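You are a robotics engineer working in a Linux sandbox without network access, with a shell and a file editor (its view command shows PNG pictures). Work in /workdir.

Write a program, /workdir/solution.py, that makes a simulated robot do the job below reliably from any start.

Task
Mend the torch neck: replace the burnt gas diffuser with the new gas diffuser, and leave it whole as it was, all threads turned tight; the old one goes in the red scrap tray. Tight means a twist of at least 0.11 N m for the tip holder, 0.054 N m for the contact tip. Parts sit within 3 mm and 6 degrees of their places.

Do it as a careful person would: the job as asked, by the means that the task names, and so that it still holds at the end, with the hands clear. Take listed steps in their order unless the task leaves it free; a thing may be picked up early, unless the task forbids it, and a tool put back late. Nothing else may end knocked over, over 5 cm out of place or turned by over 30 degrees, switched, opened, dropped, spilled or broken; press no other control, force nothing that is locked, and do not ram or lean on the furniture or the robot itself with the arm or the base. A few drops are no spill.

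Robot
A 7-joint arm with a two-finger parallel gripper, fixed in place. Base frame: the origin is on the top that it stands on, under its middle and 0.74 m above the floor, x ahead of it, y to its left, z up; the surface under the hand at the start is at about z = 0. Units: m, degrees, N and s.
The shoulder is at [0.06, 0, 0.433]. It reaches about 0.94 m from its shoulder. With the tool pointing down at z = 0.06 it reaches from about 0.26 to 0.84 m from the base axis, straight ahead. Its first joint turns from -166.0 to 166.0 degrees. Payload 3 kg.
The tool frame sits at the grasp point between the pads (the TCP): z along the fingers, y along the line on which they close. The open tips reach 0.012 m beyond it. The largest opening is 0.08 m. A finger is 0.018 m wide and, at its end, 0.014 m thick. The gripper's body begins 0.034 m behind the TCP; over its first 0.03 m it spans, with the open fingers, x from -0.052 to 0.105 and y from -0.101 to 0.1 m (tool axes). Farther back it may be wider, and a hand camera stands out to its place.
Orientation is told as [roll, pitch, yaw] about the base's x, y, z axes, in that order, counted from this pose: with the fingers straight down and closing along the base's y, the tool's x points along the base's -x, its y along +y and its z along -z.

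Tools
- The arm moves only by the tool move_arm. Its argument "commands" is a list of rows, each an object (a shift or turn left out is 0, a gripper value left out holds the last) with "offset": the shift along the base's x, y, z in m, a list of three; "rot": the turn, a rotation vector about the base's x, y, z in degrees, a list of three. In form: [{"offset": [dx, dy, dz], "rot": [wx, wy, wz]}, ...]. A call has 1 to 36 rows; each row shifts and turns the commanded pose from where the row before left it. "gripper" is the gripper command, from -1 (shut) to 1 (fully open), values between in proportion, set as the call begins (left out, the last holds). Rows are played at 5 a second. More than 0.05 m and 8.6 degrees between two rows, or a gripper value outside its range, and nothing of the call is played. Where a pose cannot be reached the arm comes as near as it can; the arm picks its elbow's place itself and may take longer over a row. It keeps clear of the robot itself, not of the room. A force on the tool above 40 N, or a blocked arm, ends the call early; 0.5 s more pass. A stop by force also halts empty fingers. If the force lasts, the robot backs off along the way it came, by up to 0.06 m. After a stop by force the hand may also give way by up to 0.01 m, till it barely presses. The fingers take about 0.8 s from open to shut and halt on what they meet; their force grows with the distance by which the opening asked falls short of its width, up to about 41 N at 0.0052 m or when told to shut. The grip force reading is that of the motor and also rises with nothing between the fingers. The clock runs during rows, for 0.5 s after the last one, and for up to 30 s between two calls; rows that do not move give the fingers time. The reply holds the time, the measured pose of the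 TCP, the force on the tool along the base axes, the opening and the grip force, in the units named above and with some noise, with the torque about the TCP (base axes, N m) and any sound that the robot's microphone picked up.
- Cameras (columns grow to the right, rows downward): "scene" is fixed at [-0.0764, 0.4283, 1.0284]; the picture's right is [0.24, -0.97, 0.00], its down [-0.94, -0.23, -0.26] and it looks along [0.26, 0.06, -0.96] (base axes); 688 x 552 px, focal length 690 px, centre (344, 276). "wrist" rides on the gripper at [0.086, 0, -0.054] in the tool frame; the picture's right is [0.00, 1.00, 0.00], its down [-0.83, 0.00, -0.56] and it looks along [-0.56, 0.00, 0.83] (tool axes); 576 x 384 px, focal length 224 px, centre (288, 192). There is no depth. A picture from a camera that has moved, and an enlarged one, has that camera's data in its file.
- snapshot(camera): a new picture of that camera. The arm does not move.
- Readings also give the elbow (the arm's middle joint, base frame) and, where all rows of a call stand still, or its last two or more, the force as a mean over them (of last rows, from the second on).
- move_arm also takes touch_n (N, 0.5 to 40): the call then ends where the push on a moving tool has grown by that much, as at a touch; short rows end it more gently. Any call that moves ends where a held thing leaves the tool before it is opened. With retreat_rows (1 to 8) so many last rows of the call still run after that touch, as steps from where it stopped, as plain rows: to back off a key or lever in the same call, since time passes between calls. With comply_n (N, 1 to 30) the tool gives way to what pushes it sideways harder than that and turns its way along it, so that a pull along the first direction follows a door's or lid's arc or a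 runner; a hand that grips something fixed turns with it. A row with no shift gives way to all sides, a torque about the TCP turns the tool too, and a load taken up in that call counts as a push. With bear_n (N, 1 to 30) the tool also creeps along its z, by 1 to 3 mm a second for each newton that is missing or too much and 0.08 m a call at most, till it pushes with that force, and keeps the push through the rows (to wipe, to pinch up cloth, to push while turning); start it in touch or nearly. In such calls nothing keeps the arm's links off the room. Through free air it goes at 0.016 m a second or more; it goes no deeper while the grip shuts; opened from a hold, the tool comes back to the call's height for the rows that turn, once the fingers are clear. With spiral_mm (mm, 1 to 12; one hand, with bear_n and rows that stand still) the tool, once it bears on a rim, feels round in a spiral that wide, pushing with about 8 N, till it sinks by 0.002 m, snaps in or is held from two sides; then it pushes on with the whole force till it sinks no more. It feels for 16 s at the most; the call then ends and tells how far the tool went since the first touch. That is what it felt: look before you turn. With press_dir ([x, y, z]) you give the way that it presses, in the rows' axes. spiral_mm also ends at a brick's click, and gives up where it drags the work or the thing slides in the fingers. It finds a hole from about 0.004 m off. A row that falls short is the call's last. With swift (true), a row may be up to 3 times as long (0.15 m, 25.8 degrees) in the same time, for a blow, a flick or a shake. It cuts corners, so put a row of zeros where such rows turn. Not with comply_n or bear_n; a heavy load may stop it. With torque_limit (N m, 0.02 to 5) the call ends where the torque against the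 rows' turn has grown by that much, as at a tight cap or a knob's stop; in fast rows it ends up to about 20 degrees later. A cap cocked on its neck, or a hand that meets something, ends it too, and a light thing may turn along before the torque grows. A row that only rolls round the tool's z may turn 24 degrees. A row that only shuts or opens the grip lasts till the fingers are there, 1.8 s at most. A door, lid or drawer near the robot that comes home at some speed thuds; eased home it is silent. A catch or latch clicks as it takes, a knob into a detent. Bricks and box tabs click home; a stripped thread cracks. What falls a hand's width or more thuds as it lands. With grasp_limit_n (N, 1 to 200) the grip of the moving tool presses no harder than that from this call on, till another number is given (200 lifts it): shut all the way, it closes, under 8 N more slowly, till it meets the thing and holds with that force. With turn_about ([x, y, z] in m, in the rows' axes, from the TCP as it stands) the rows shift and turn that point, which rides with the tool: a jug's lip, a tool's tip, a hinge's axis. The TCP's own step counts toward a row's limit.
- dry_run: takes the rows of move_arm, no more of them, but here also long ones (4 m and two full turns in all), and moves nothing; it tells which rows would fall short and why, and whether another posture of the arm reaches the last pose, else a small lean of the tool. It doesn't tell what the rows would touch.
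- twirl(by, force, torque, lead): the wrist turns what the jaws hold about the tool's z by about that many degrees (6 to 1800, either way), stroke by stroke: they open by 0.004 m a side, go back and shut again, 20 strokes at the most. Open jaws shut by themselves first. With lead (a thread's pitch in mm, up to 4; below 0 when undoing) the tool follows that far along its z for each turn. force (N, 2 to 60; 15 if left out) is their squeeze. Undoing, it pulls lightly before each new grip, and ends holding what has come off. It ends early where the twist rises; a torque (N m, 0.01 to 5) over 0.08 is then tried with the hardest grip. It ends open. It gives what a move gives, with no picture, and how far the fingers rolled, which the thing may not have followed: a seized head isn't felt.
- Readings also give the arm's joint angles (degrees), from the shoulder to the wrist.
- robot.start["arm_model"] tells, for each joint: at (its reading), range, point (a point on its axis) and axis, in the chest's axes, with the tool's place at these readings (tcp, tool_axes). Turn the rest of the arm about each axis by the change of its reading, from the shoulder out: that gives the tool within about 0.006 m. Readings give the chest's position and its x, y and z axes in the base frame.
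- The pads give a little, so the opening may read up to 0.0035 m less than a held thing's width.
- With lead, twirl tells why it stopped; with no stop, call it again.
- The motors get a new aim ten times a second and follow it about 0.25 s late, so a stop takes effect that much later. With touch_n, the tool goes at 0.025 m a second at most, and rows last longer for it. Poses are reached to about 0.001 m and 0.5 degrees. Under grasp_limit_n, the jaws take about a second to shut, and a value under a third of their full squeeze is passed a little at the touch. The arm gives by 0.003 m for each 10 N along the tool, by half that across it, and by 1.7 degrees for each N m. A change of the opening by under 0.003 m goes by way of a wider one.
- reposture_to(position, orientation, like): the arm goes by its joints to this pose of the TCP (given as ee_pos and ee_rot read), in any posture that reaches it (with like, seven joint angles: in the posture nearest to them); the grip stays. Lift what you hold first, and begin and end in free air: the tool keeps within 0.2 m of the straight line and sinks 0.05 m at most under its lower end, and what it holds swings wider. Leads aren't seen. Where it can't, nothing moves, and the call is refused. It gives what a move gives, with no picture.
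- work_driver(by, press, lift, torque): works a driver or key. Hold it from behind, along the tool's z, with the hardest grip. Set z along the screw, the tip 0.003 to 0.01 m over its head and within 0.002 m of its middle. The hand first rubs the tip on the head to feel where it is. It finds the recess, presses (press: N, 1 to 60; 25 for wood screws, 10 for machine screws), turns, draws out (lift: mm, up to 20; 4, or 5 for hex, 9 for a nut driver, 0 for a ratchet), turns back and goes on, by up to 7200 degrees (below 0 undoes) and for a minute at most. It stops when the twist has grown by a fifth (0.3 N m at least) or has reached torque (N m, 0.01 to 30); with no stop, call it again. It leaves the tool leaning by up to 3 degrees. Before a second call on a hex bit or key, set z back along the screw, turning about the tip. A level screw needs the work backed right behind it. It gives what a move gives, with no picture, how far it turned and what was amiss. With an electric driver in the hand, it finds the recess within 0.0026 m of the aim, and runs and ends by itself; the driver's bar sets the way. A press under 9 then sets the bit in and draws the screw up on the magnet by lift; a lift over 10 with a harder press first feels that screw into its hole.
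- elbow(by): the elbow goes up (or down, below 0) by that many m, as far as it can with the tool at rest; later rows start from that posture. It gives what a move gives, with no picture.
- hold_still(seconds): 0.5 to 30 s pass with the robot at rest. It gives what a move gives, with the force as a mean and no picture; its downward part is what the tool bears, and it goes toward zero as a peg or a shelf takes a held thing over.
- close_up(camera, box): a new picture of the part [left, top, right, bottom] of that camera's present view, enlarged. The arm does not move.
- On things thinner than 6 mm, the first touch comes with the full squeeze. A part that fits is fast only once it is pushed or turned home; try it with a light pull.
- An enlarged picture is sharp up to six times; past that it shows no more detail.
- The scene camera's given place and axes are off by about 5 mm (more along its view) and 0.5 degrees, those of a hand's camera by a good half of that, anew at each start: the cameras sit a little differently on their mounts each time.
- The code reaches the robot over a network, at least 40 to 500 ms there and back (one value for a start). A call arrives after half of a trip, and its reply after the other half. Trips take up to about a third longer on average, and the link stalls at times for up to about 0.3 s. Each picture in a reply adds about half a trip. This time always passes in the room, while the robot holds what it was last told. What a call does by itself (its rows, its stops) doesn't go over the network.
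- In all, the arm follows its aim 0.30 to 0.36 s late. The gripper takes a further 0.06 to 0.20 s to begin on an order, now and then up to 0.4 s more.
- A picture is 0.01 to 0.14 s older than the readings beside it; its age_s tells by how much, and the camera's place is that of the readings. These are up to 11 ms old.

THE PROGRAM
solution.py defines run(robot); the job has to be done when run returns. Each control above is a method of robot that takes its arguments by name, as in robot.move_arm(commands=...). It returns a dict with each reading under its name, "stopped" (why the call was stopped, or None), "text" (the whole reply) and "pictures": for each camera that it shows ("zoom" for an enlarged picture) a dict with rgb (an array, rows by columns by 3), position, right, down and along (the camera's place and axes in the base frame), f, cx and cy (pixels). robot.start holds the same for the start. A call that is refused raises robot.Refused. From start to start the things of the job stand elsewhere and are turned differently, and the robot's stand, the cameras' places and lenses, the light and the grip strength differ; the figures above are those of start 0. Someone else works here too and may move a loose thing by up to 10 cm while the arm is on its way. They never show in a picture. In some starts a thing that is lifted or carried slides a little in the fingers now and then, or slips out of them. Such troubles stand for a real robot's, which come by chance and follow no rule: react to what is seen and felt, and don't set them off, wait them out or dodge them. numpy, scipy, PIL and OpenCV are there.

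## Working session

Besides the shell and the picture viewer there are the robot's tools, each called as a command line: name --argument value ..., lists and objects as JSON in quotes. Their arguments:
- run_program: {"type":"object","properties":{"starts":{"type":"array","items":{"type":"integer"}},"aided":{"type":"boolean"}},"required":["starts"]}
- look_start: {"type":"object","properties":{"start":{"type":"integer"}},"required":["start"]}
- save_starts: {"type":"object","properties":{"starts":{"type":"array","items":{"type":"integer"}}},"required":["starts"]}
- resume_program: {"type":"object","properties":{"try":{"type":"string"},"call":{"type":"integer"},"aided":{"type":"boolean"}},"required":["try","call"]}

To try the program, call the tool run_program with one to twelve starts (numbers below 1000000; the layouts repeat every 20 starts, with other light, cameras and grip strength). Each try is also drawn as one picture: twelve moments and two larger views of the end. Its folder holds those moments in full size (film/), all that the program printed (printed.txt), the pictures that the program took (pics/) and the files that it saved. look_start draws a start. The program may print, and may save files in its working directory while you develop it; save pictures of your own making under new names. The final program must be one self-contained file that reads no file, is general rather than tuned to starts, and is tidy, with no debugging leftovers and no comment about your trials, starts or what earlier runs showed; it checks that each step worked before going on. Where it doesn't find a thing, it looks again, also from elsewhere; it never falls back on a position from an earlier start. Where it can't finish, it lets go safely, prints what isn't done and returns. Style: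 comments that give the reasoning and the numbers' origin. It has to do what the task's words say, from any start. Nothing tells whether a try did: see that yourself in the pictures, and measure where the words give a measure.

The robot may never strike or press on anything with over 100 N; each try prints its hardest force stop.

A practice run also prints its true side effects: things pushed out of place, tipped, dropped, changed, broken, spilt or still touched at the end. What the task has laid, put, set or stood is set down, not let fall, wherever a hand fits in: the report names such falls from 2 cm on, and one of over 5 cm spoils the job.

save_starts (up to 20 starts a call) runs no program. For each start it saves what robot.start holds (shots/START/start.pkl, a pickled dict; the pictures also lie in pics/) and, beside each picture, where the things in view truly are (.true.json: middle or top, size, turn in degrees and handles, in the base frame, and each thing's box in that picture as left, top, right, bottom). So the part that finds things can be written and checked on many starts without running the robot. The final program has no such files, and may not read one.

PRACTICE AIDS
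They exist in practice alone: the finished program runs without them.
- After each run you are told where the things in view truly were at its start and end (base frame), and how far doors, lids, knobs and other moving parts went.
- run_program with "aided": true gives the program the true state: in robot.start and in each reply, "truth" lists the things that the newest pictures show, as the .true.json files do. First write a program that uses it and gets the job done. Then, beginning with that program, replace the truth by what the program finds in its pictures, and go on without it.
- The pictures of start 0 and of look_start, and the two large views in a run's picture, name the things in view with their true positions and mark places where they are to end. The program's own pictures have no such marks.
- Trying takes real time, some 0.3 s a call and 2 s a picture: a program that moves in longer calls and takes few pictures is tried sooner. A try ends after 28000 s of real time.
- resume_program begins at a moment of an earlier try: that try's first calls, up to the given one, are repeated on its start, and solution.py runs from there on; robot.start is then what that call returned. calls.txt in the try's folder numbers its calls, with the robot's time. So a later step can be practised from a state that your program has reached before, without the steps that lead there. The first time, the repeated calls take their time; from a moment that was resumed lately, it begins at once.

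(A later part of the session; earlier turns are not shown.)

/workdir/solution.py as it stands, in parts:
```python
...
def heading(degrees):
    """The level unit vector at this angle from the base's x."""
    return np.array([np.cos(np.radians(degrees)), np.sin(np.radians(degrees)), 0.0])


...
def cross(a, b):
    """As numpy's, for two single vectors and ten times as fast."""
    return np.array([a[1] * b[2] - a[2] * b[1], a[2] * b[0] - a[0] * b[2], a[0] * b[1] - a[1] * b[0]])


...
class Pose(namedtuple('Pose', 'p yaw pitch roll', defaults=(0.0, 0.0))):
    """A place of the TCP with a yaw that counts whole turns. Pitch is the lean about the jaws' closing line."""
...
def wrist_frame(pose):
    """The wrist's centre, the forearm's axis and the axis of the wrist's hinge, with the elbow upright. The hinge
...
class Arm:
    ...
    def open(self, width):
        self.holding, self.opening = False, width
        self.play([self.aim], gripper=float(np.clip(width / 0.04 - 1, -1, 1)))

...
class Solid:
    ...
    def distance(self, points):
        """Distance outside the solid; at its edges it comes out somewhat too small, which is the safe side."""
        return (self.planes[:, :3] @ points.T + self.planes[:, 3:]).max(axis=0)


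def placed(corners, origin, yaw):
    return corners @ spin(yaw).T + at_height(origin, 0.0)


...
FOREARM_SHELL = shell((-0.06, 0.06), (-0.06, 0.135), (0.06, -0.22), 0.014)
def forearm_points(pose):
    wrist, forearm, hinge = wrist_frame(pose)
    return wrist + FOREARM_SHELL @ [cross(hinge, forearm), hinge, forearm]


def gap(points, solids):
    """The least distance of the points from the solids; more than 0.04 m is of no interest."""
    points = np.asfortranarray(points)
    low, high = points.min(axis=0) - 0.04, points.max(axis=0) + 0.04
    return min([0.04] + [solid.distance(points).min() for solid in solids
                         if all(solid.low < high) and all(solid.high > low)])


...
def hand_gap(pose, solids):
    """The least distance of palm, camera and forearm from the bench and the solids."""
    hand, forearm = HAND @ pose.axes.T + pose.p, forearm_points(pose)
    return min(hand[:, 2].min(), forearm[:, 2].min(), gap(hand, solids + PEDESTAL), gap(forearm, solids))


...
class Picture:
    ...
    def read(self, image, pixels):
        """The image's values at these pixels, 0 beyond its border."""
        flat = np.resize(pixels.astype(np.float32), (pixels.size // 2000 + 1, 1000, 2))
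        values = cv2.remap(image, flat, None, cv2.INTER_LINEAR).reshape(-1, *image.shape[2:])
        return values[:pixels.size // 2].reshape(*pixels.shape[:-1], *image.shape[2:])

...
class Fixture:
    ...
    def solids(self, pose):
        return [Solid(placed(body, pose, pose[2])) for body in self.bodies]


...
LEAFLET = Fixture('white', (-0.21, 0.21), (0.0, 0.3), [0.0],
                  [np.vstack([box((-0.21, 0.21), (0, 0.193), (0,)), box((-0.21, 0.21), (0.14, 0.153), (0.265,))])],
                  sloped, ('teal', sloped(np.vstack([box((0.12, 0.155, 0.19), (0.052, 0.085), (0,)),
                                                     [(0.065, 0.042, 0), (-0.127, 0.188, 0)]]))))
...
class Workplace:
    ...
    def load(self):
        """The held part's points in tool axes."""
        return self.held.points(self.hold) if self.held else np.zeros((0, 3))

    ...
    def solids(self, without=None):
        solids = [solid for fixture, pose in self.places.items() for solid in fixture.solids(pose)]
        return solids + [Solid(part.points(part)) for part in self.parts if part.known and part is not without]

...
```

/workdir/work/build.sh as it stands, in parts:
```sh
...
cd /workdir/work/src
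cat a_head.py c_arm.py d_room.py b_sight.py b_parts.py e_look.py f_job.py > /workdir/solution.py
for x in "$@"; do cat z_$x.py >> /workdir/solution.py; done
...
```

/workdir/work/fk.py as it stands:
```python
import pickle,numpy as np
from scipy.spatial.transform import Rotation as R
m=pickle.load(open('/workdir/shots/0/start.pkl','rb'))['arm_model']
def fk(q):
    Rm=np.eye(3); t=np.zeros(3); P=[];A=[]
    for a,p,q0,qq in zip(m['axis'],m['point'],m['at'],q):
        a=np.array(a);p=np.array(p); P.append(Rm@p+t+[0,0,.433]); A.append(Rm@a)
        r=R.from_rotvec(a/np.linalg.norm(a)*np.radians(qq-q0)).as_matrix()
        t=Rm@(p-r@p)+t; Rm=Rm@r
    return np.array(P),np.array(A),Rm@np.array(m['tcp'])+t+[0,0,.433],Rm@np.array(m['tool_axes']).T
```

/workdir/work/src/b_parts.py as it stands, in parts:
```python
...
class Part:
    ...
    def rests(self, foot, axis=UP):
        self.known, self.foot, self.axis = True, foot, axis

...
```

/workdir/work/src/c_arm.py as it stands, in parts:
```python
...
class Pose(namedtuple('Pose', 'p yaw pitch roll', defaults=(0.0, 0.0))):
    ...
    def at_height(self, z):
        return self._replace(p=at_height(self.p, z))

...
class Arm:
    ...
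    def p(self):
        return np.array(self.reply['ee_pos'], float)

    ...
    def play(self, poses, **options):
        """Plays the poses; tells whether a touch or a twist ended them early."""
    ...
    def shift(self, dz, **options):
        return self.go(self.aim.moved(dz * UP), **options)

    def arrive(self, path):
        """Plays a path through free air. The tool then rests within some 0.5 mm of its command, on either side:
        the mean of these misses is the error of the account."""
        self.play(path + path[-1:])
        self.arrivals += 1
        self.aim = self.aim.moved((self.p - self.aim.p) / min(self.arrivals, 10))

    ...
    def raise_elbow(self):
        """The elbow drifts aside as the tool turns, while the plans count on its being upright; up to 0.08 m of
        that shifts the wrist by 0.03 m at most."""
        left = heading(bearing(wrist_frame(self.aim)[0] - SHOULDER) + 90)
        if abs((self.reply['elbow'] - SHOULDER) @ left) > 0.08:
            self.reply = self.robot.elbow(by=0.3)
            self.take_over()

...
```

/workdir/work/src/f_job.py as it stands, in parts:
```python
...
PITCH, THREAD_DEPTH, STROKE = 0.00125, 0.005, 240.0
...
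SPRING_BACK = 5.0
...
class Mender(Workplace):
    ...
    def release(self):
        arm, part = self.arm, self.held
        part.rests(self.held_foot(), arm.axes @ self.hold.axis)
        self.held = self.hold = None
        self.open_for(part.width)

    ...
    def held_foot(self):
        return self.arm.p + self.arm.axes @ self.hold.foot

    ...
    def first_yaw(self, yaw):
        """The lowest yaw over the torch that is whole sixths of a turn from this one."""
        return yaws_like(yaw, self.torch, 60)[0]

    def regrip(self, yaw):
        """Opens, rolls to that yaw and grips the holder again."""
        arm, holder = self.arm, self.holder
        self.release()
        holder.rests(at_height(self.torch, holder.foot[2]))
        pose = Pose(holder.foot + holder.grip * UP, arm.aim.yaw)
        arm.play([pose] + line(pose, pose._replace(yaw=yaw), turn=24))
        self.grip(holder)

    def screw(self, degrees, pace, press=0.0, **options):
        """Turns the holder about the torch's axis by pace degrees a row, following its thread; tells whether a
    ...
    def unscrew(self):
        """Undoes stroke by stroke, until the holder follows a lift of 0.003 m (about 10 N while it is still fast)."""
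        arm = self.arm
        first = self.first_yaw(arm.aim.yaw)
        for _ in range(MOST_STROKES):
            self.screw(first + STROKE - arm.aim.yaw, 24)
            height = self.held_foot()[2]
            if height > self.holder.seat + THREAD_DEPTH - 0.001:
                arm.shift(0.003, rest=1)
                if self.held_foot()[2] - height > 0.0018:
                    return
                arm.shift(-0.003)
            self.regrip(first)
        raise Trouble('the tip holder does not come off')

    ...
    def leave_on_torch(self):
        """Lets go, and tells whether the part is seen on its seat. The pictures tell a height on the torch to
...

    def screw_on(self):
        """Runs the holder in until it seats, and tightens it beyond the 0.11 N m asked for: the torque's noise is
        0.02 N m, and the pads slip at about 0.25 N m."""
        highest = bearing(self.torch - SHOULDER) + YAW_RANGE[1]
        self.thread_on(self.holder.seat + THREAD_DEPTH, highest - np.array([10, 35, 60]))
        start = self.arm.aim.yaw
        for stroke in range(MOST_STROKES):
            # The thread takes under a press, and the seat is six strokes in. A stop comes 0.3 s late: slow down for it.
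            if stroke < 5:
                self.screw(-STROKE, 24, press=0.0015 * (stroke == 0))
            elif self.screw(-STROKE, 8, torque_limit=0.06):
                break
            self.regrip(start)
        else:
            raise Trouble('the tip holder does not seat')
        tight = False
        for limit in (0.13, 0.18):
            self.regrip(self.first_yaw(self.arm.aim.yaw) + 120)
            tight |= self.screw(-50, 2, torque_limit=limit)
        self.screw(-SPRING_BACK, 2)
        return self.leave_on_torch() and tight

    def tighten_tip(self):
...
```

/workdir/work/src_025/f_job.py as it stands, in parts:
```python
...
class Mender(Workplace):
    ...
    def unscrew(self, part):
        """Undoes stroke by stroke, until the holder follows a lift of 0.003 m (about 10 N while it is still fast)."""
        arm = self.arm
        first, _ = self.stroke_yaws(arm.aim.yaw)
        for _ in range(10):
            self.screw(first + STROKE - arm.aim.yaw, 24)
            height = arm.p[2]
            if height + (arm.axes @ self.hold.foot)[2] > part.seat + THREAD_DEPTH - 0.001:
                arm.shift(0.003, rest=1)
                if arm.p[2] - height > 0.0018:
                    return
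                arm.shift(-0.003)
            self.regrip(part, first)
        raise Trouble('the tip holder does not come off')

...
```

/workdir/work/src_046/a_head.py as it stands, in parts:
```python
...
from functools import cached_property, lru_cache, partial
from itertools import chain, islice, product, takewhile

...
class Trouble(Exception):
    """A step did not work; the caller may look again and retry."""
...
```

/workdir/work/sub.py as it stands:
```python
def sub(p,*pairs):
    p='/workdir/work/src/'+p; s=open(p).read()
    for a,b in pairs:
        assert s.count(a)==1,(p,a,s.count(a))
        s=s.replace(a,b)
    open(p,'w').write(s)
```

```bash
cd /workdir/work; cat > t_fa.py <<'E'
import sys,numpy as np,importlib.util
from fk import fk
np.set_printoptions(precision=3,suppress=True,linewidth=200)
S=type(sys)('S'); exec(open('../solution.py').read().split('import json, functools')[0],S.__dict__)
P,A,t,R=fk([-52.4, 45.1, 46.6, 142.2, -9.0, 34.9, -127.8]); print(P,A,t)
leaf=S.LEAFLET.solids(np.array([0.6426,0.0236,195.5])); print(S.placed(S.LEAFLET.bodies[0],[0.6426,0.0236],195.5))
pose=S.Pose(np.array([0.4179,0.1007,0.0965]),129.9,-39.2)
print('model',S.wrist_frame(pose),S.gap(S.forearm_points(pose),leaf),S.hand_gap(pose,leaf))
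print('real dist',leaf[0].distance(P))
w=P[5]; f=A[4]*np.sign(A[4]@(P[5]-P[3])); h=A[5]*np.sign(A[5]@S.wrist_frame(pose)[2]); print(w,f,h)
pts=w+S.FOREARM_SHELL@[np.cross(h,f),h,f]; d=leaf[0].distance(pts); print(d.min(),S.FOREARM_SHELL[d.argmin()],pts[d.argmin()],[s.distance(pts).min() for s in S.PEDESTAL])
E
python t_fa.py; cd ..; ls runs/051_start153/film; grep -l "blocked" runs/0[345]*/trace.txt
```

```text
[[ 0.06   0.     0.433]
 [ 0.06   0.     0.433]
 [ 0.197 -0.177  0.656]
 [ 0.269 -0.173  0.616]
 [ 0.421 -0.013  0.291]
 [ 0.421 -0.013  0.291]
 [ 0.459  0.052  0.174]] [[ 0.     0.     1.   ]
 [ 0.792  0.61   0.   ]
 [ 0.432 -0.561  0.706]
 [ 0.232  0.826  0.515]
 [ 0.193  0.48  -0.856]
 [ 0.079  0.862  0.501]
 [-0.401  0.487 -0.775]] [0.418 0.1   0.097]
[[ 0.845  0.08   0.   ]
 [ 0.897 -0.106  0.   ]
 [ 0.44  -0.033  0.   ]
 [ 0.492 -0.219  0.   ]
 [ 0.882 -0.055  0.265]
 [ 0.886 -0.068  0.265]
 [ 0.478 -0.167  0.265]
 [ 0.481 -0.18   0.265]]
model (array([0.443, 0.037, 0.311]), array([ 0.218,  0.024, -0.976]), array([0.619, 0.77 , 0.158])) 0.04 0.0370638081124479
real dist [0.358 0.358 0.391 0.351 0.157 0.157 0.149]
[ 0.421 -0.013  0.291] [ 0.193  0.48  -0.856] [0.079 0.862 0.501]
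0.07939358953707648 [-0.06 -0.06  0.06] [ 0.487 -0.046  0.217] [np.float64(0.19543508965508868), np.float64(0.1753436353117278), np.float64(0.4353436353117278)]
00_0s.png
01_33s.png
02_69s.png
03_94s.png
04_135s.png
05_192s.png
06_272s.png
07_384s.png
08_534s.png
09_624s.png
10_733s.png
11_830s.png
runs/034_start17/trace.txt
runs/034_start3/trace.txt
runs/035_start9/trace.txt
runs/051_start153/trace.txt
```

View /workdir/runs/051_start153/film.png

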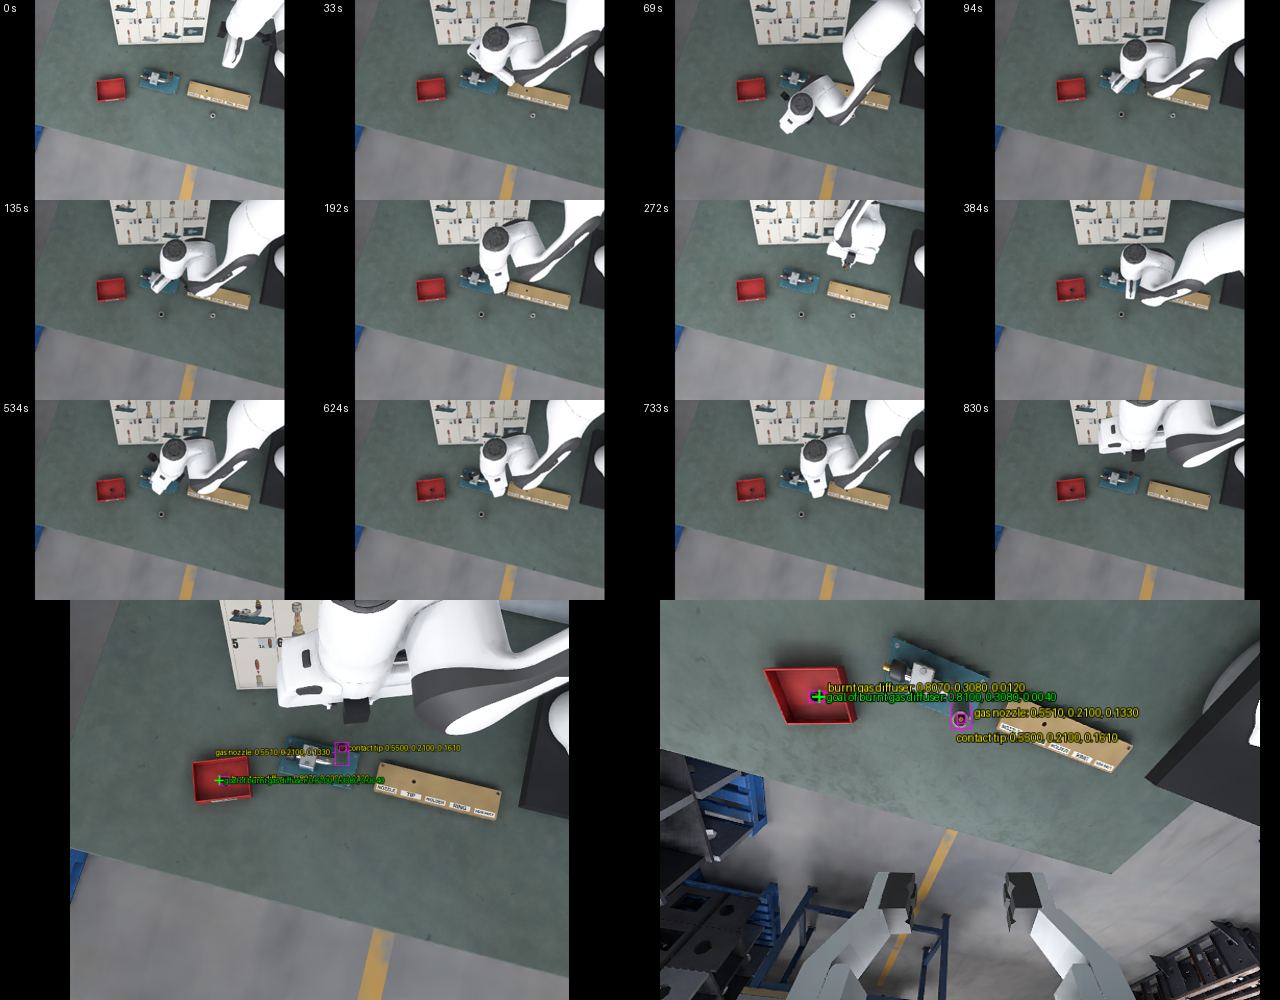

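```bash
cd /workdir/work; cat > t_fa2.py <<'E'
import sys,numpy as np,glob,json,re
from fk import fk
S=type(sys)('S'); exec(open('../solution.py').read().split('import json, functools')[0],S.__dict__)
out=[]
for d in sorted(glob.glob('../runs/0[345]*')):
    try: L=json.load(open(d+'/log.json')); J=open(d+'/joints.txt').read().strip().split('\n')
    except Exception: continue
    T=np.array(L[-1]['places']['teal']); n=S.heading(T[2]-90); wall=n[:2]@T[:2]+.465
    if wall>.5: continue
    rows=[[json.loads(x) for x in re.findall(r'\[.*?\]',l)] for l in J]
    D=[wall-fk(r[2])[0][2:6]@n for r in rows]; m=np.min(D,axis=1); i=m.argmin()
    print(d[8:],round(wall,3),np.round(D[i],3),rows[i],(m<.15).sum())
E
python t_fa2.py
```

```text
038_start33 0.266 [0.192 0.224 0.402 0.402] [[0.5496, 0.2125, 0.2075], [0.2, 0.0, -148.8], [-26.7, 29.4, 48.4, 128.5, -37.7, 37.2, -161.8]] 0
038_start38 0.255 [0.176 0.209 0.392 0.392] [[0.5503, 0.2095, 0.1516], [0.1, 0.3, -149.8], [-24.1, 38.0, 43.6, 126.3, -49.4, 34.0, -153.6]] 0
046_start53 0.255 [0.188 0.221 0.401 0.401] [[0.5496, 0.2122, 0.2089], [0.2, 0.0, -150.0], [-26.3, 28.8, 48.0, 128.7, -36.9, 37.0, -161.1]] 0
048_start113 0.256 [0.186 0.219 0.398 0.398] [[0.55, 0.2089, 0.2072], [0.1, 0.0, -150.3], [-27.0, 29.1, 48.2, 128.8, -37.3, 36.9, -160.9]] 0
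048_start118 0.259 [0.121 0.174 0.467 0.467] [[0.2803, 0.2777, 0.4388], [0.0, 0.0, 0.0], [49.0, -35.3, 2.4, 151.1, 1.5, 64.2, 50.3]] 1
049_start133 0.254 [0.184 0.217 0.398 0.398] [[0.5488, 0.2096, 0.2075], [0.1, -0.2, -149.9], [-27.2, 29.2, 48.6, 128.8, -37.5, 37.1, -161.0]] 0
050_start138 0.256 [0.229 0.202 0.112 0.112] [[0.493, -0.1601, 0.4392], [0.0, 0.0, 0.0], [16.2, -18.3, -34.1, 133.7, -11.5, 62.1, -11.1]] 2
051_start153 0.254 [0.077 0.082 0.241 0.241] [[0.4179, 0.1007, 0.0965], [-0.2, -39.2, 129.9], [-52.4, 45.1, 46.6, 142.2, -9.0, 34.9, -127.8]] 7
051_start158 0.26 [0.171 0.204 0.391 0.391] [[0.5493, 0.2094, 0.1537], [-0.1, -0.1, -149.5], [-25.8, 38.8, 45.5, 126.2, -50.2, 35.5, -153.6]] 0
```

```bash
cd /workdir/work; cp -r src src_051; python - <<'E'
from sub import sub
sub('a_head.py',("import chain, islice,","import chain, groupby, islice,"))
sub('c_arm.py',
('''        """Plays a path through free air. The tool then rests within some 0.5 mm of its command, on either side:
        the mean of these misses is the error of the account."""
        self.play(path + path[-1:])
''','''        """Plays a path through free air, seeing to the elbow after each 35 degrees of lean, which swing it up to
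        0.08 m aside. The tool then rests within some 0.5 mm of its command, on either side: the mean of these misses
        is the error of the account."""
        pitch = self.aim.pitch
        for number, leg in groupby(path + path[-1:], lambda pose: abs(pose.pitch - pitch) // 35):
            if number:
                self.raise_elbow()
            self.play(list(leg))
'''))
sub('f_job.py',
('''    def regrip(self, yaw):
        """Opens, rolls to that yaw and grips the holder again."""
        arm, holder = self.arm, self.holder
        self.release()
        holder.rests(at_height(self.torch, holder.foot[2]))
''','''    def regrip(self, yaw, undone=THREAD_DEPTH):
        """Opens, rolls to that yaw and grips the holder again. However the pads have slid, it rests no more than
        that far over its seat."""
        arm, holder = self.arm, self.holder
        self.release()
        holder.rests(at_height(self.torch, np.clip(holder.foot[2], holder.seat, holder.seat + undone)))
'''),
('''        """Undoes stroke by stroke, until the holder follows a lift of 0.003 m (about 10 N while it is still fast)."""
''','''        """Undoes stroke by stroke, until the holder follows a light pull. Of that lift, the arm's sticking and its
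        give may take up 0.005 m."""
'''),
('''            height = self.held_foot()[2]
            if height > self.holder.seat + THREAD_DEPTH - 0.001:
                arm.shift(0.003, rest=1)
                if self.held_foot()[2] - height > 0.0018:
                    return
                arm.shift(-0.003)
''','''            height = arm.p[2]
            if not arm.shift(0.008, step=0.001, touch_n=8) and arm.p[2] - height > 0.003:
                return
'''),
('''    def screw_on(self):
        """Runs the holder in until it seats, and tightens it beyond the 0.11 N m asked for: the torque's noise is
        0.02 N m, and the pads slip at about 0.25 N m."""
''','''    def tighten_holder(self):
        """Turns the seated holder on beyond the 0.11 N m asked for, and tells whether it held against that. The
        torque's noise is 0.02 N m, and the pads slip at about 0.25 N m."""
        tight = False
        for limit in (0.13, 0.18):
            self.regrip(self.first_yaw(self.arm.aim.yaw) + 120, undone=0.0)
            tight |= self.screw(-50, 2, torque_limit=limit)
        self.screw(-SPRING_BACK, 2)
        return tight

    def screw_on(self):
        """Runs the holder in until it seats, and tightens it."""
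'''),
('''            elif self.screw(-STROKE, 8, torque_limit=0.06):
                break
            self.regrip(start)
        else:
            raise Trouble('the tip holder does not seat')
        tight = False
        for limit in (0.13, 0.18):
            self.regrip(self.first_yaw(self.arm.aim.yaw) + 120)
            tight |= self.screw(-50, 2, torque_limit=limit)
        self.screw(-SPRING_BACK, 2)
        return self.leave_on_torch() and tight
''','''            elif self.screw(-STROKE, 8, torque_limit=0.06) and self.tighten_holder():
                return self.leave_on_torch()
            self.regrip(self.first_yaw(self.arm.aim.yaw) + STROKE)
        raise Trouble('the tip holder does not get tight')
'''),
('''        start = self.arm.aim.yaw
        for stroke in''','''        for stroke in'''))
E
./build.sh dev; grep -h "torque_limit" ../runs/0{47,48,49,50,51}*/trace.txt | sed -e "s/.*limit': \([0-9.]*\)}.*Tz \([-0-9.]*\) w \([0-9.]*\) stopped in row \([0-9]*\).*/\1:r\4:\2/" | tr '\n' ' ' | sed 's/ 0.06:/\n0.06:/g'
```

```text
1847 /workdir/solution.py
0.06:r31:-0.05 0.13:r8:-0.07 0.18:r4:-0.13 0.11:r2:-0.12
0.06:r3:-0.07 0.13:r4:-0.13 0.18:r4:-0.1 0.11:r3:-0.09
0.06:r31:-0.08 0.13:r12:-0.09 0.18:r4:-0.18 0.11:r2:-0.07
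0.06:r4:-0.07 0.13:r7:-0.15 0.18:r4:-0.1 0.11:r3:-0.11
0.06:r4:-0.08 0.13:r8:-0.1 0.18:r6:-0.09 0.11:r2:-0.08
0.06:r31:-0.02 0.13:r6:-0.09 0.18:r4:-0.1 0.11:r3:-0.1
0.06:r31:-0.08 0.13:r5:-0.1 0.18:r4:-0.08 0.11:r3:-0.05
0.06:r31:-0.05 0.13:r6:-0.05 0.18:r4:-0.16 0.11:r2:-0.12
0.06:r31:-0.02 0.13:r5:-0.11 0.18:r16:-0.11 0.11:r3:-0.11
0.06:r31:-0.08 0.13:r6:-0.12 0.18:r4:-0.15 0.11:r3:-0.1
0.06:r31:-0.08 0.13:r6:-0.11 0.18:r4:-0.06 0.11:r3:-0.05
0.06:r31:-0.04 0.13:r8:0.07 0.18:r4:-0.16 0.11:r3:-0.09
0.06:r31:-0.06 0.13:r7:-0.1 0.18:r4:-0.14 0.11:r3:-0.09
0.06:r31:-0.08 0.13:r6:-0.1 0.18:r5:-0.07 0.11:r3:-0.1
0.06:r31:-0.05 0.13:r6:-0.08 0.18:r4:-0.09 0.11:r2:-0.06
0.06:r4:-0.04 0.13:r7:-0.11 0.18:r6:-0.19 0.11:r2:-0.03
0.06:r31:-0.11 0.13:r7:-0.08 0.18:r4:-0.11 0.11:r3:-0.11
0.06:r31:-0.07 0.13:r6:-0.12 0.18:r5:-0.11 0.11:r2:-0.05
0.06:r31:-0.04 0.13:r6:-0.06 0.18:r4:-0.13 0.11:r3:-0.06
0.06:r31:-0.1 0.13:r6:-0.09 0.18:r4:-0.15 0.11:r2:-0.09
0.06:r31:-0.07 0.13:r5:-0.09 0.18:r5:-0.1 0.11:r2:-0.12
0.06:r31:-0.08 0.13:r7:-0.11 0.18:r5:-0.13 0.11:r3:-0.12
0.06:r31:-0.07 0.13:r6:-0.12 0.18:r7:-0.14 0.11:r3:-0.08
0.06:r31:-0.07 0.13:r6:-0.11 0.18:r6:-0.17 0.11:r3:-0.08
0.06:r8:-0.07 0.13:r7:-0.12 0.18:r6:-0.14 0.11:r3:-0.1
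0.06:r31:-0.07 0.13:r5:-0.14 0.18:r4:-0.1 0.11:r2:-0.08
0.06:r31:-0.05 0.13:r6:-0.16 0.18:r4:-0.18 0.11:r3:-0.11
0.06:r31:-0.02 0.13:r6:-0.07 0.18:r4:-0.11 0.11:r4:-0.1
0.06:r31:-0.04 0.18:r3:0.15 0.11:r3:-0.11
0.06:r31:-0.05 0.13:r7:-0.1 0.18:r4:-0.12 0.11:r3:-0.08
0.06:r31:-0.06 0.13:r7:-0.14 0.18:r6:0.17 0.11:r2:-0.08
0.06:r31:-0.03 0.13:r7:-0.08 0.18:r4:-0.13 0.11:r2:-0.1
0.06:r31:-0.07 0.13:r5:-0.01 0.18:r5:-0.09 0.11:r3:-0.07
0.06:r31:-0.04 0.13:r6:-0.08 0.18:r4:-0.08 0.11:r2:-0.07
0.06:r31:-0.06 0.13:r6:-0.07 0.18:r4:-0.13 0.11:r2:-0.09
0.06:r5:0.0 0.13:r7:-0.06 0.18:r4:-0.1 0.11:r3:-0.02
0.06:r31:-0.07 0.13:r6:-0.07 0.18:r7:-0.13 0.11:r3:-0.06
0.06:r4:-0.04 0.13:r6:-0.12 0.18:r4:-0.1 0.11:r2:-0.06
0.06:r31:-0.05 0.13:r13:-0.1 0.18:r5:-0.16 0.11:r3:-0.11
0.06:r3:0.05 0.13:r6:-0.06 0.18:r4:-0.12 0.11:r3:-0.1
0.06:r31:-0.06 0.13:r6:-0.04 0.18:r4:-0.09 0.11:r2:-0.08
0.06:r7:-0.03 0.13:r6:-0.12 0.18:r8:-0.12 0.11:r2:-0.09
0.06:r31:-0.03 0.13:r7:-0.07 0.18:r4:-0.11 0.11:r3:-0.11
0.06:r7:-0.01 0.13:r7:-0.12 0.11:r3:-0.07
0.06:r31:-0.07 0.13:r6:-0.09 0.18:r9:-0.08 0.11:r3:-0.1
0.06:r31:-0.05 0.13:r7:-0.13 0.18:r10:-0.13 0.11:r3:-0.11
0.06:r3:-0.05 0.13:r6:-0.1 0.18:r5:-0.1 0.11:r2:-0.11
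0.06:r31:-0.02 0.13:r7:-0.11 0.18:r5:-0.06 0.11:r2:-0.05
0.06:r31:-0.06 0.13:r6:-0.09 0.18:r19:-0.11 0.11:r3:-0.09
0.06:r31:-0.01 0.13:r6:-0.06 0.18:r4:-0.14 0.11:r3:-0.09
0.06:r31:-0.02 0.13:r7:-0.1 0.18:r4:-0.1 0.11:r5:-0.08
0.06:r31:-0.05 0.13:r7:-0.09 0.18:r4:-0.09 0.11:r3:-0.11
0.06:r16:0.03
0.06:r31:-0.06 0.13:r6:-0.09 0.18:r9:-0.13 0.11:r2:-0.07
0.06:r3:-0.03
0.06:r3:-0.07 0.13:r4:-0.03 0.18:r4:-0.18 0.11:r3:0.02
0.06:r3:-0.03 0.13:r6:-0.09 0.18:r6:-0.13 0.11:r3:-0.12
0.06:r31:-0.07 0.13:r5:-0.05 0.18:r4:-0.01 0.11:r3:-0.02
0.06:r31:-0.07 0.13:r6:-0.08 0.18:r4:-0.11 0.11:r3:-0.09
0.06:r31:-0.02 0.13:r6:-0.12 0.18:r4:-0.13 0.11:r3:-0.09
0.06:r31:-0.04 0.13:r8:-0.15 0.18:r4:-0.16 0.11:r3:-0.09
0.06:r4:-0.06 0.13:r6:-0.09 0.18:r5:-0.09 0.11:r2:-0.09 
```

run_program --starts '[138,152,153,160,161,162,163,164,165,166,167,168]' --aided true

```text
start 138: the program ran to its end; ended at 566 s after 330 calls; force stops 0; side effects: none; picture: runs/052_start138/film.png
truly, at the start (base frame, m): new gas diffuser middle [0.409, 0.232, 0.022], turned 0.0 degrees; contact tip middle [0.55, 0.21, 0.161], turned -180.0 degrees; gas nozzle middle [0.55, 0.21, 0.133], turned -180.0 degrees; red scrap tray top [0.815, 0.226, 0.004], turned 143.0 degrees; leaflet middle [0.548, -0.052, 0.133], turned -163.0 degrees
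truly, at the end (base frame, m): contact tip middle [0.55, 0.21, 0.161], turned 144.0 degrees; gas nozzle middle [0.55, 0.21, 0.133], turned -179.0 degrees; burnt gas diffuser middle [0.814, 0.228, 0.012], turned 166.0 degrees; red scrap tray top [0.815, 0.227, 0.004], turned 143.0 degrees; leaflet middle [0.548, -0.052, 0.133], turned -163.0 degrees
Trying again: the new diffuser is not where it was.
The torch is mended and the burnt diffuser is scrapped.

start 152: the program ran to its end; ended at 673 s after 309 calls; force stops 1, the hardest at 40 N; side effects: none; picture: runs/052_start152/film.png
truly, at the start (base frame, m): new gas diffuser middle [0.316, 0.31, 0.008], turned 99.0 degrees; contact tip middle [0.24, 0.45, 0.161], turned -90.0 degrees; gas nozzle middle [0.24, 0.45, 0.133], turned -90.0 degrees; red scrap tray top [0.174, 0.666, 0.004], turned -96.0 degrees
truly, at the end (base frame, m): contact tip middle [0.24, 0.45, 0.161], turned 41.0 degrees; gas nozzle middle [0.24, 0.45, 0.133], turned -120.0 degrees; burnt gas diffuser middle [0.174, 0.668, 0.012], turned -68.0 degrees; red scrap tray top [0.174, 0.666, 0.004], turned -96.0 degrees; leaflet middle [0.508, 0.494, 0.133], turned -110.0 degrees
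Trying again: the nozzle has slid in the fingers.
The torch is mended and the burnt diffuser is scrapped.

start 153: the program ran to its end; ended at 549 s after 286 calls; force stops 0; side effects: none; picture: runs/052_start153/film.png
truly, at the start (base frame, m): new gas diffuser middle [0.321, 0.309, 0.008], turned 162.0 degrees; contact tip middle [0.55, 0.21, 0.161], turned 180.0 degrees; gas nozzle middle [0.55, 0.21, 0.133], turned 180.0 degrees; red scrap tray top [0.809, 0.308, 0.004], turned -159.0 degrees; leaflet middle [0.665, -0.069, 0.133], turned -164.0 degrees
truly, at the end (base frame, m): contact tip middle [0.55, 0.21, 0.161], turned 137.0 degrees; gas nozzle middle [0.55, 0.211, 0.133], turned 177.0 degrees; burnt gas diffuser middle [0.809, 0.308, 0.012], turned 116.0 degrees; red scrap tray top [0.81, 0.308, 0.004], turned -159.0 degrees
The torch is mended and the burnt diffuser is scrapped.

start 160: the program ran to its end; ended at 529 s after 282 calls; force stops 0; side effects: none; picture: runs/052_start160/film.png
truly, at the start (base frame, m): new gas diffuser middle [0.211, 0.432, 0.022], turned -36.0 degrees; contact tip middle [0.19, 0.55, 0.161], turned -90.0 degrees; gas nozzle middle [0.19, 0.55, 0.133], turned -90.0 degrees; red scrap tray top [0.075, 0.715, 0.004], turned -106.0 degrees
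truly, at the end (base frame, m): contact tip middle [0.19, 0.55, 0.161], turned 117.0 degrees; gas nozzle middle [0.19, 0.55, 0.133], turned -91.0 degrees; burnt gas diffuser middle [0.076, 0.717, 0.012], turned -128.0 degrees; red scrap tray top [0.075, 0.715, 0.004], turned -106.0 degrees
The torch is mended and the burnt diffuser is scrapped.

start 161: the program ran to its end; ended at 542 s after 291 calls; force stops 0; side effects: none; picture: runs/052_start161/film.png
truly, at the start (base frame, m): new gas diffuser middle [0.34, 0.217, 0.008], turned -54.0 degrees; contact tip middle [0.24, 0.5, 0.161], turned -90.0 degrees; gas nozzle middle [0.24, 0.5, 0.133], turned -90.0 degrees; red scrap tray top [0.162, 0.722, 0.004], turned -75.0 degrees; scrap tray middle [0.162, 0.722, 0.015], turned -75.0 degrees
truly, at the end (base frame, m): contact tip middle [0.24, 0.5, 0.161], turned 135.0 degrees; gas nozzle middle [0.24, 0.5, 0.133], turned -90.0 degrees; burnt gas diffuser middle [0.164, 0.722, 0.012], turned -99.0 degrees; red scrap tray top [0.162, 0.722, 0.004], turned -75.0 degrees
The torch is mended and the burnt diffuser is scrapped.

start 162: the program ran to its end; ended at 571 s after 300 calls; force stops 0; side effects: none; picture: runs/052_start162/film.png
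truly, at the start (base frame, m): new gas diffuser middle [0.817, 0.187, 0.022], turned -7.0 degrees; gas nozzle middle [0.55, 0.19, 0.133], turned 0.0 degrees; red scrap tray top [0.38, 0.278, 0.004], turned 39.0 degrees
truly, at the end (base frame, m): contact tip middle [0.55, 0.19, 0.161], turned -34.0 degrees; gas nozzle middle [0.55, 0.19, 0.133], turned -1.0 degrees; burnt gas diffuser middle [0.379, 0.277, 0.012], turned -19.0 degrees; red scrap tray top [0.38, 0.278, 0.004], turned 39.0 degrees
The torch is mended and the burnt diffuser is scrapped.

start 163: the program ran to its end; ended at 615 s after 291 calls; force stops 2, the hardest at 40 N; side effects: none; picture: runs/052_start163/film.png
truly, at the start (base frame, m): new gas diffuser middle [0.26, 0.357, 0.008], turned -111.0 degrees; contact tip middle [0.19, 0.45, 0.161], turned -90.0 degrees; gas nozzle middle [0.19, 0.45, 0.133], turned -90.0 degrees; red scrap tray top [0.249, 0.681, 0.004], turned -55.0 degrees; scrap tray middle [0.249, 0.681, 0.015], turned -55.0 degrees
truly, at the end (base frame, m): contact tip middle [0.19, 0.45, 0.161], turned 152.0 degrees; gas nozzle middle [0.19, 0.45, 0.133], turned -90.0 degrees; burnt gas diffuser middle [0.246, 0.683, 0.012], turned -88.0 degrees; red scrap tray top [0.249, 0.681, 0.004], turned -55.0 degrees
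The torch is mended and the burnt diffuser is scrapped.

start 164: the program ran to its end; ended at 566 s after 283 calls; force stops 0; side effects: none; picture: runs/052_start164/film.png
truly, at the start (base frame, m): new gas diffuser middle [0.184, 0.366, 0.008], turned -53.0 degrees; contact tip middle [0.24, 0.5, 0.161], turned -90.0 degrees; gas nozzle middle [0.24, 0.5, 0.133], turned -90.0 degrees; red scrap tray top [0.138, 0.629, 0.004], turned -97.0 degrees; scrap tray middle [0.138, 0.629, 0.015], turned -97.0 degrees
truly, at the end (base frame, m): contact tip middle [0.24, 0.5, 0.161], turned 151.0 degrees; gas nozzle middle [0.24, 0.501, 0.133], turned -90.0 degrees; burnt gas diffuser middle [0.143, 0.63, 0.012], turned -111.0 degrees; red scrap tray top [0.138, 0.629, 0.004], turned -97.0 degrees
The torch is mended and the burnt diffuser is scrapped.

start 165: the program ran to its end; ended at 646 s after 286 calls; force stops 0; side effects: none; picture: runs/052_start165/film.png
truly, at the start (base frame, m): new gas diffuser middle [0.347, 0.147, 0.008], turned -20.0 degrees; contact tip middle [0.24, 0.4, 0.161], turned -90.0 degrees; gas nozzle middle [0.24, 0.4, 0.133], turned -90.0 degrees; red scrap tray top [0.15, 0.565, 0.004], turned -119.0 degrees; leaflet middle [0.448, 0.533, 0.133], turned -94.0 degrees; scrap tray middle [0.15, 0.565, 0.015], turned -119.0 degrees
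truly, at the end (base frame, m): contact tip middle [0.24, 0.4, 0.161], turned 157.0 degrees; gas nozzle middle [0.24, 0.4, 0.133], turned -89.0 degrees; burnt gas diffuser middle [0.153, 0.567, 0.012], turned -109.0 degrees; red scrap tray top [0.15, 0.565, 0.004], turned -119.0 degrees; leaflet middle [0.448, 0.533, 0.133], turned -94.0 degrees
The torch is mended and the burnt diffuser is scrapped.

start 166: the program ran to its end; ended at 580 s after 279 calls; force stops 0; side effects: none; picture: runs/052_start166/film.png
truly, at the start (base frame, m): new gas diffuser middle [0.098, 0.32, 0.008], turned 176.0 degrees; gas nozzle middle [0.19, 0.4, 0.133], turned -90.0 degrees; red scrap tray top [0.226, 0.663, 0.004], turned -91.0 degrees
truly, at the end (base frame, m): contact tip middle [0.19, 0.4, 0.161], turned 145.0 degrees; gas nozzle middle [0.19, 0.4, 0.133], turned -90.0 degrees; burnt gas diffuser middle [0.227, 0.663, 0.012], turned -94.0 degrees; red scrap tray top [0.226, 0.663, 0.004], turned -91.0 degrees; leaflet middle [0.409, 0.531, 0.133], turned -96.0 degrees
The torch is mended and the burnt diffuser is scrapped.

start 167: the program ran to its end; ended at 585 s after 292 calls; force stops 0; side effects: none; picture: runs/052_start167/film.png
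truly, at the start (base frame, m): new gas diffuser middle [0.311, 0.308, 0.008], turned -133.0 degrees; contact tip middle [0.24, 0.5, 0.161], turned -90.0 degrees; gas nozzle middle [0.24, 0.5, 0.133], turned -90.0 degrees; red scrap tray top [0.198, 0.765, 0.004], turned -73.0 degrees
truly, at the end (base frame, m): contact tip middle [0.24, 0.5, 0.161], turned 22.0 degrees; gas nozzle middle [0.24, 0.5, 0.133], turned -90.0 degrees; burnt gas diffuser middle [0.197, 0.77, 0.012], turned -90.0 degrees; red scrap tray top [0.198, 0.765, 0.004], turned -73.0 degrees; leaflet middle [0.459, 0.561, 0.133], turned -96.0 degrees
The torch is mended and the burnt diffuser is scrapped.

start 168: the program ran to its end; ended at 525 s after 280 calls; force stops 0; side effects: none; picture: runs/052_start168/film.png
truly, at the start (base frame, m): new gas diffuser middle [0.0, 0.455, 0.008], turned 132.0 degrees; contact tip middle [0.09, 0.55, 0.161], turned -90.0 degrees; gas nozzle middle [0.09, 0.55, 0.133], turned -90.0 degrees; red scrap tray top [-0.007, 0.809, 0.004], turned -73.0 degrees; leaflet middle [0.361, 0.5, 0.133], turned -108.0 degrees
truly, at the end (base frame, m): contact tip middle [0.09, 0.55, 0.161], turned -130.0 degrees; gas nozzle middle [0.09, 0.55, 0.133], turned -93.0 degrees; burnt gas diffuser middle [-0.006, 0.808, 0.012], turned 170.0 degrees; red scrap tray top [-0.007, 0.809, 0.004], turned -73.0 degrees; leaflet middle [0.361, 0.5, 0.133], turned -108.0 degrees
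The torch is mended and the burnt diffuser is scrapped.
```

```bash
cd /workdir/work && cat build.sh && ls src && wc -l src/* && ls ../runs | tail -15
```

```text
#!/bin/bash
cd /workdir/work/src
cat a_head.py c_arm.py d_room.py b_sight.py b_parts.py e_look.py f_job.py > /workdir/solution.py
for x in "$@"; do cat z_$x.py >> /workdir/solution.py; done
python -c "import ast;ast.parse(open('/workdir/solution.py').read())" && wc -l /workdir/solution.py
python -m pyflakes /workdir/solution.py 2>/dev/null | head
a_head.py
b_parts.py
b_sight.py
c_arm.py
d_room.py
e_look.py
f_job.py
z_dev.py
z_drops.py
z_probe.py
z_probe_old.py
z_survey.py
z_torture.py
    79 src/a_head.py
   233 src/b_parts.py
   197 src/b_sight.py
   222 src/c_arm.py
   120 src/d_room.py
   334 src/e_look.py
   559 src/f_job.py
   103 src/z_dev.py
     9 src/z_drops.py
    36 src/z_probe.py
    27 src/z_probe_old.py
    92 src/z_survey.py
    42 src/z_torture.py
  2053 total
051_start157
051_start158
051_start159
052_start138
052_start152
052_start153
052_start160
052_start161
052_start162
052_start163
052_start164
052_start165
052_start166
052_start167
052_start168
```

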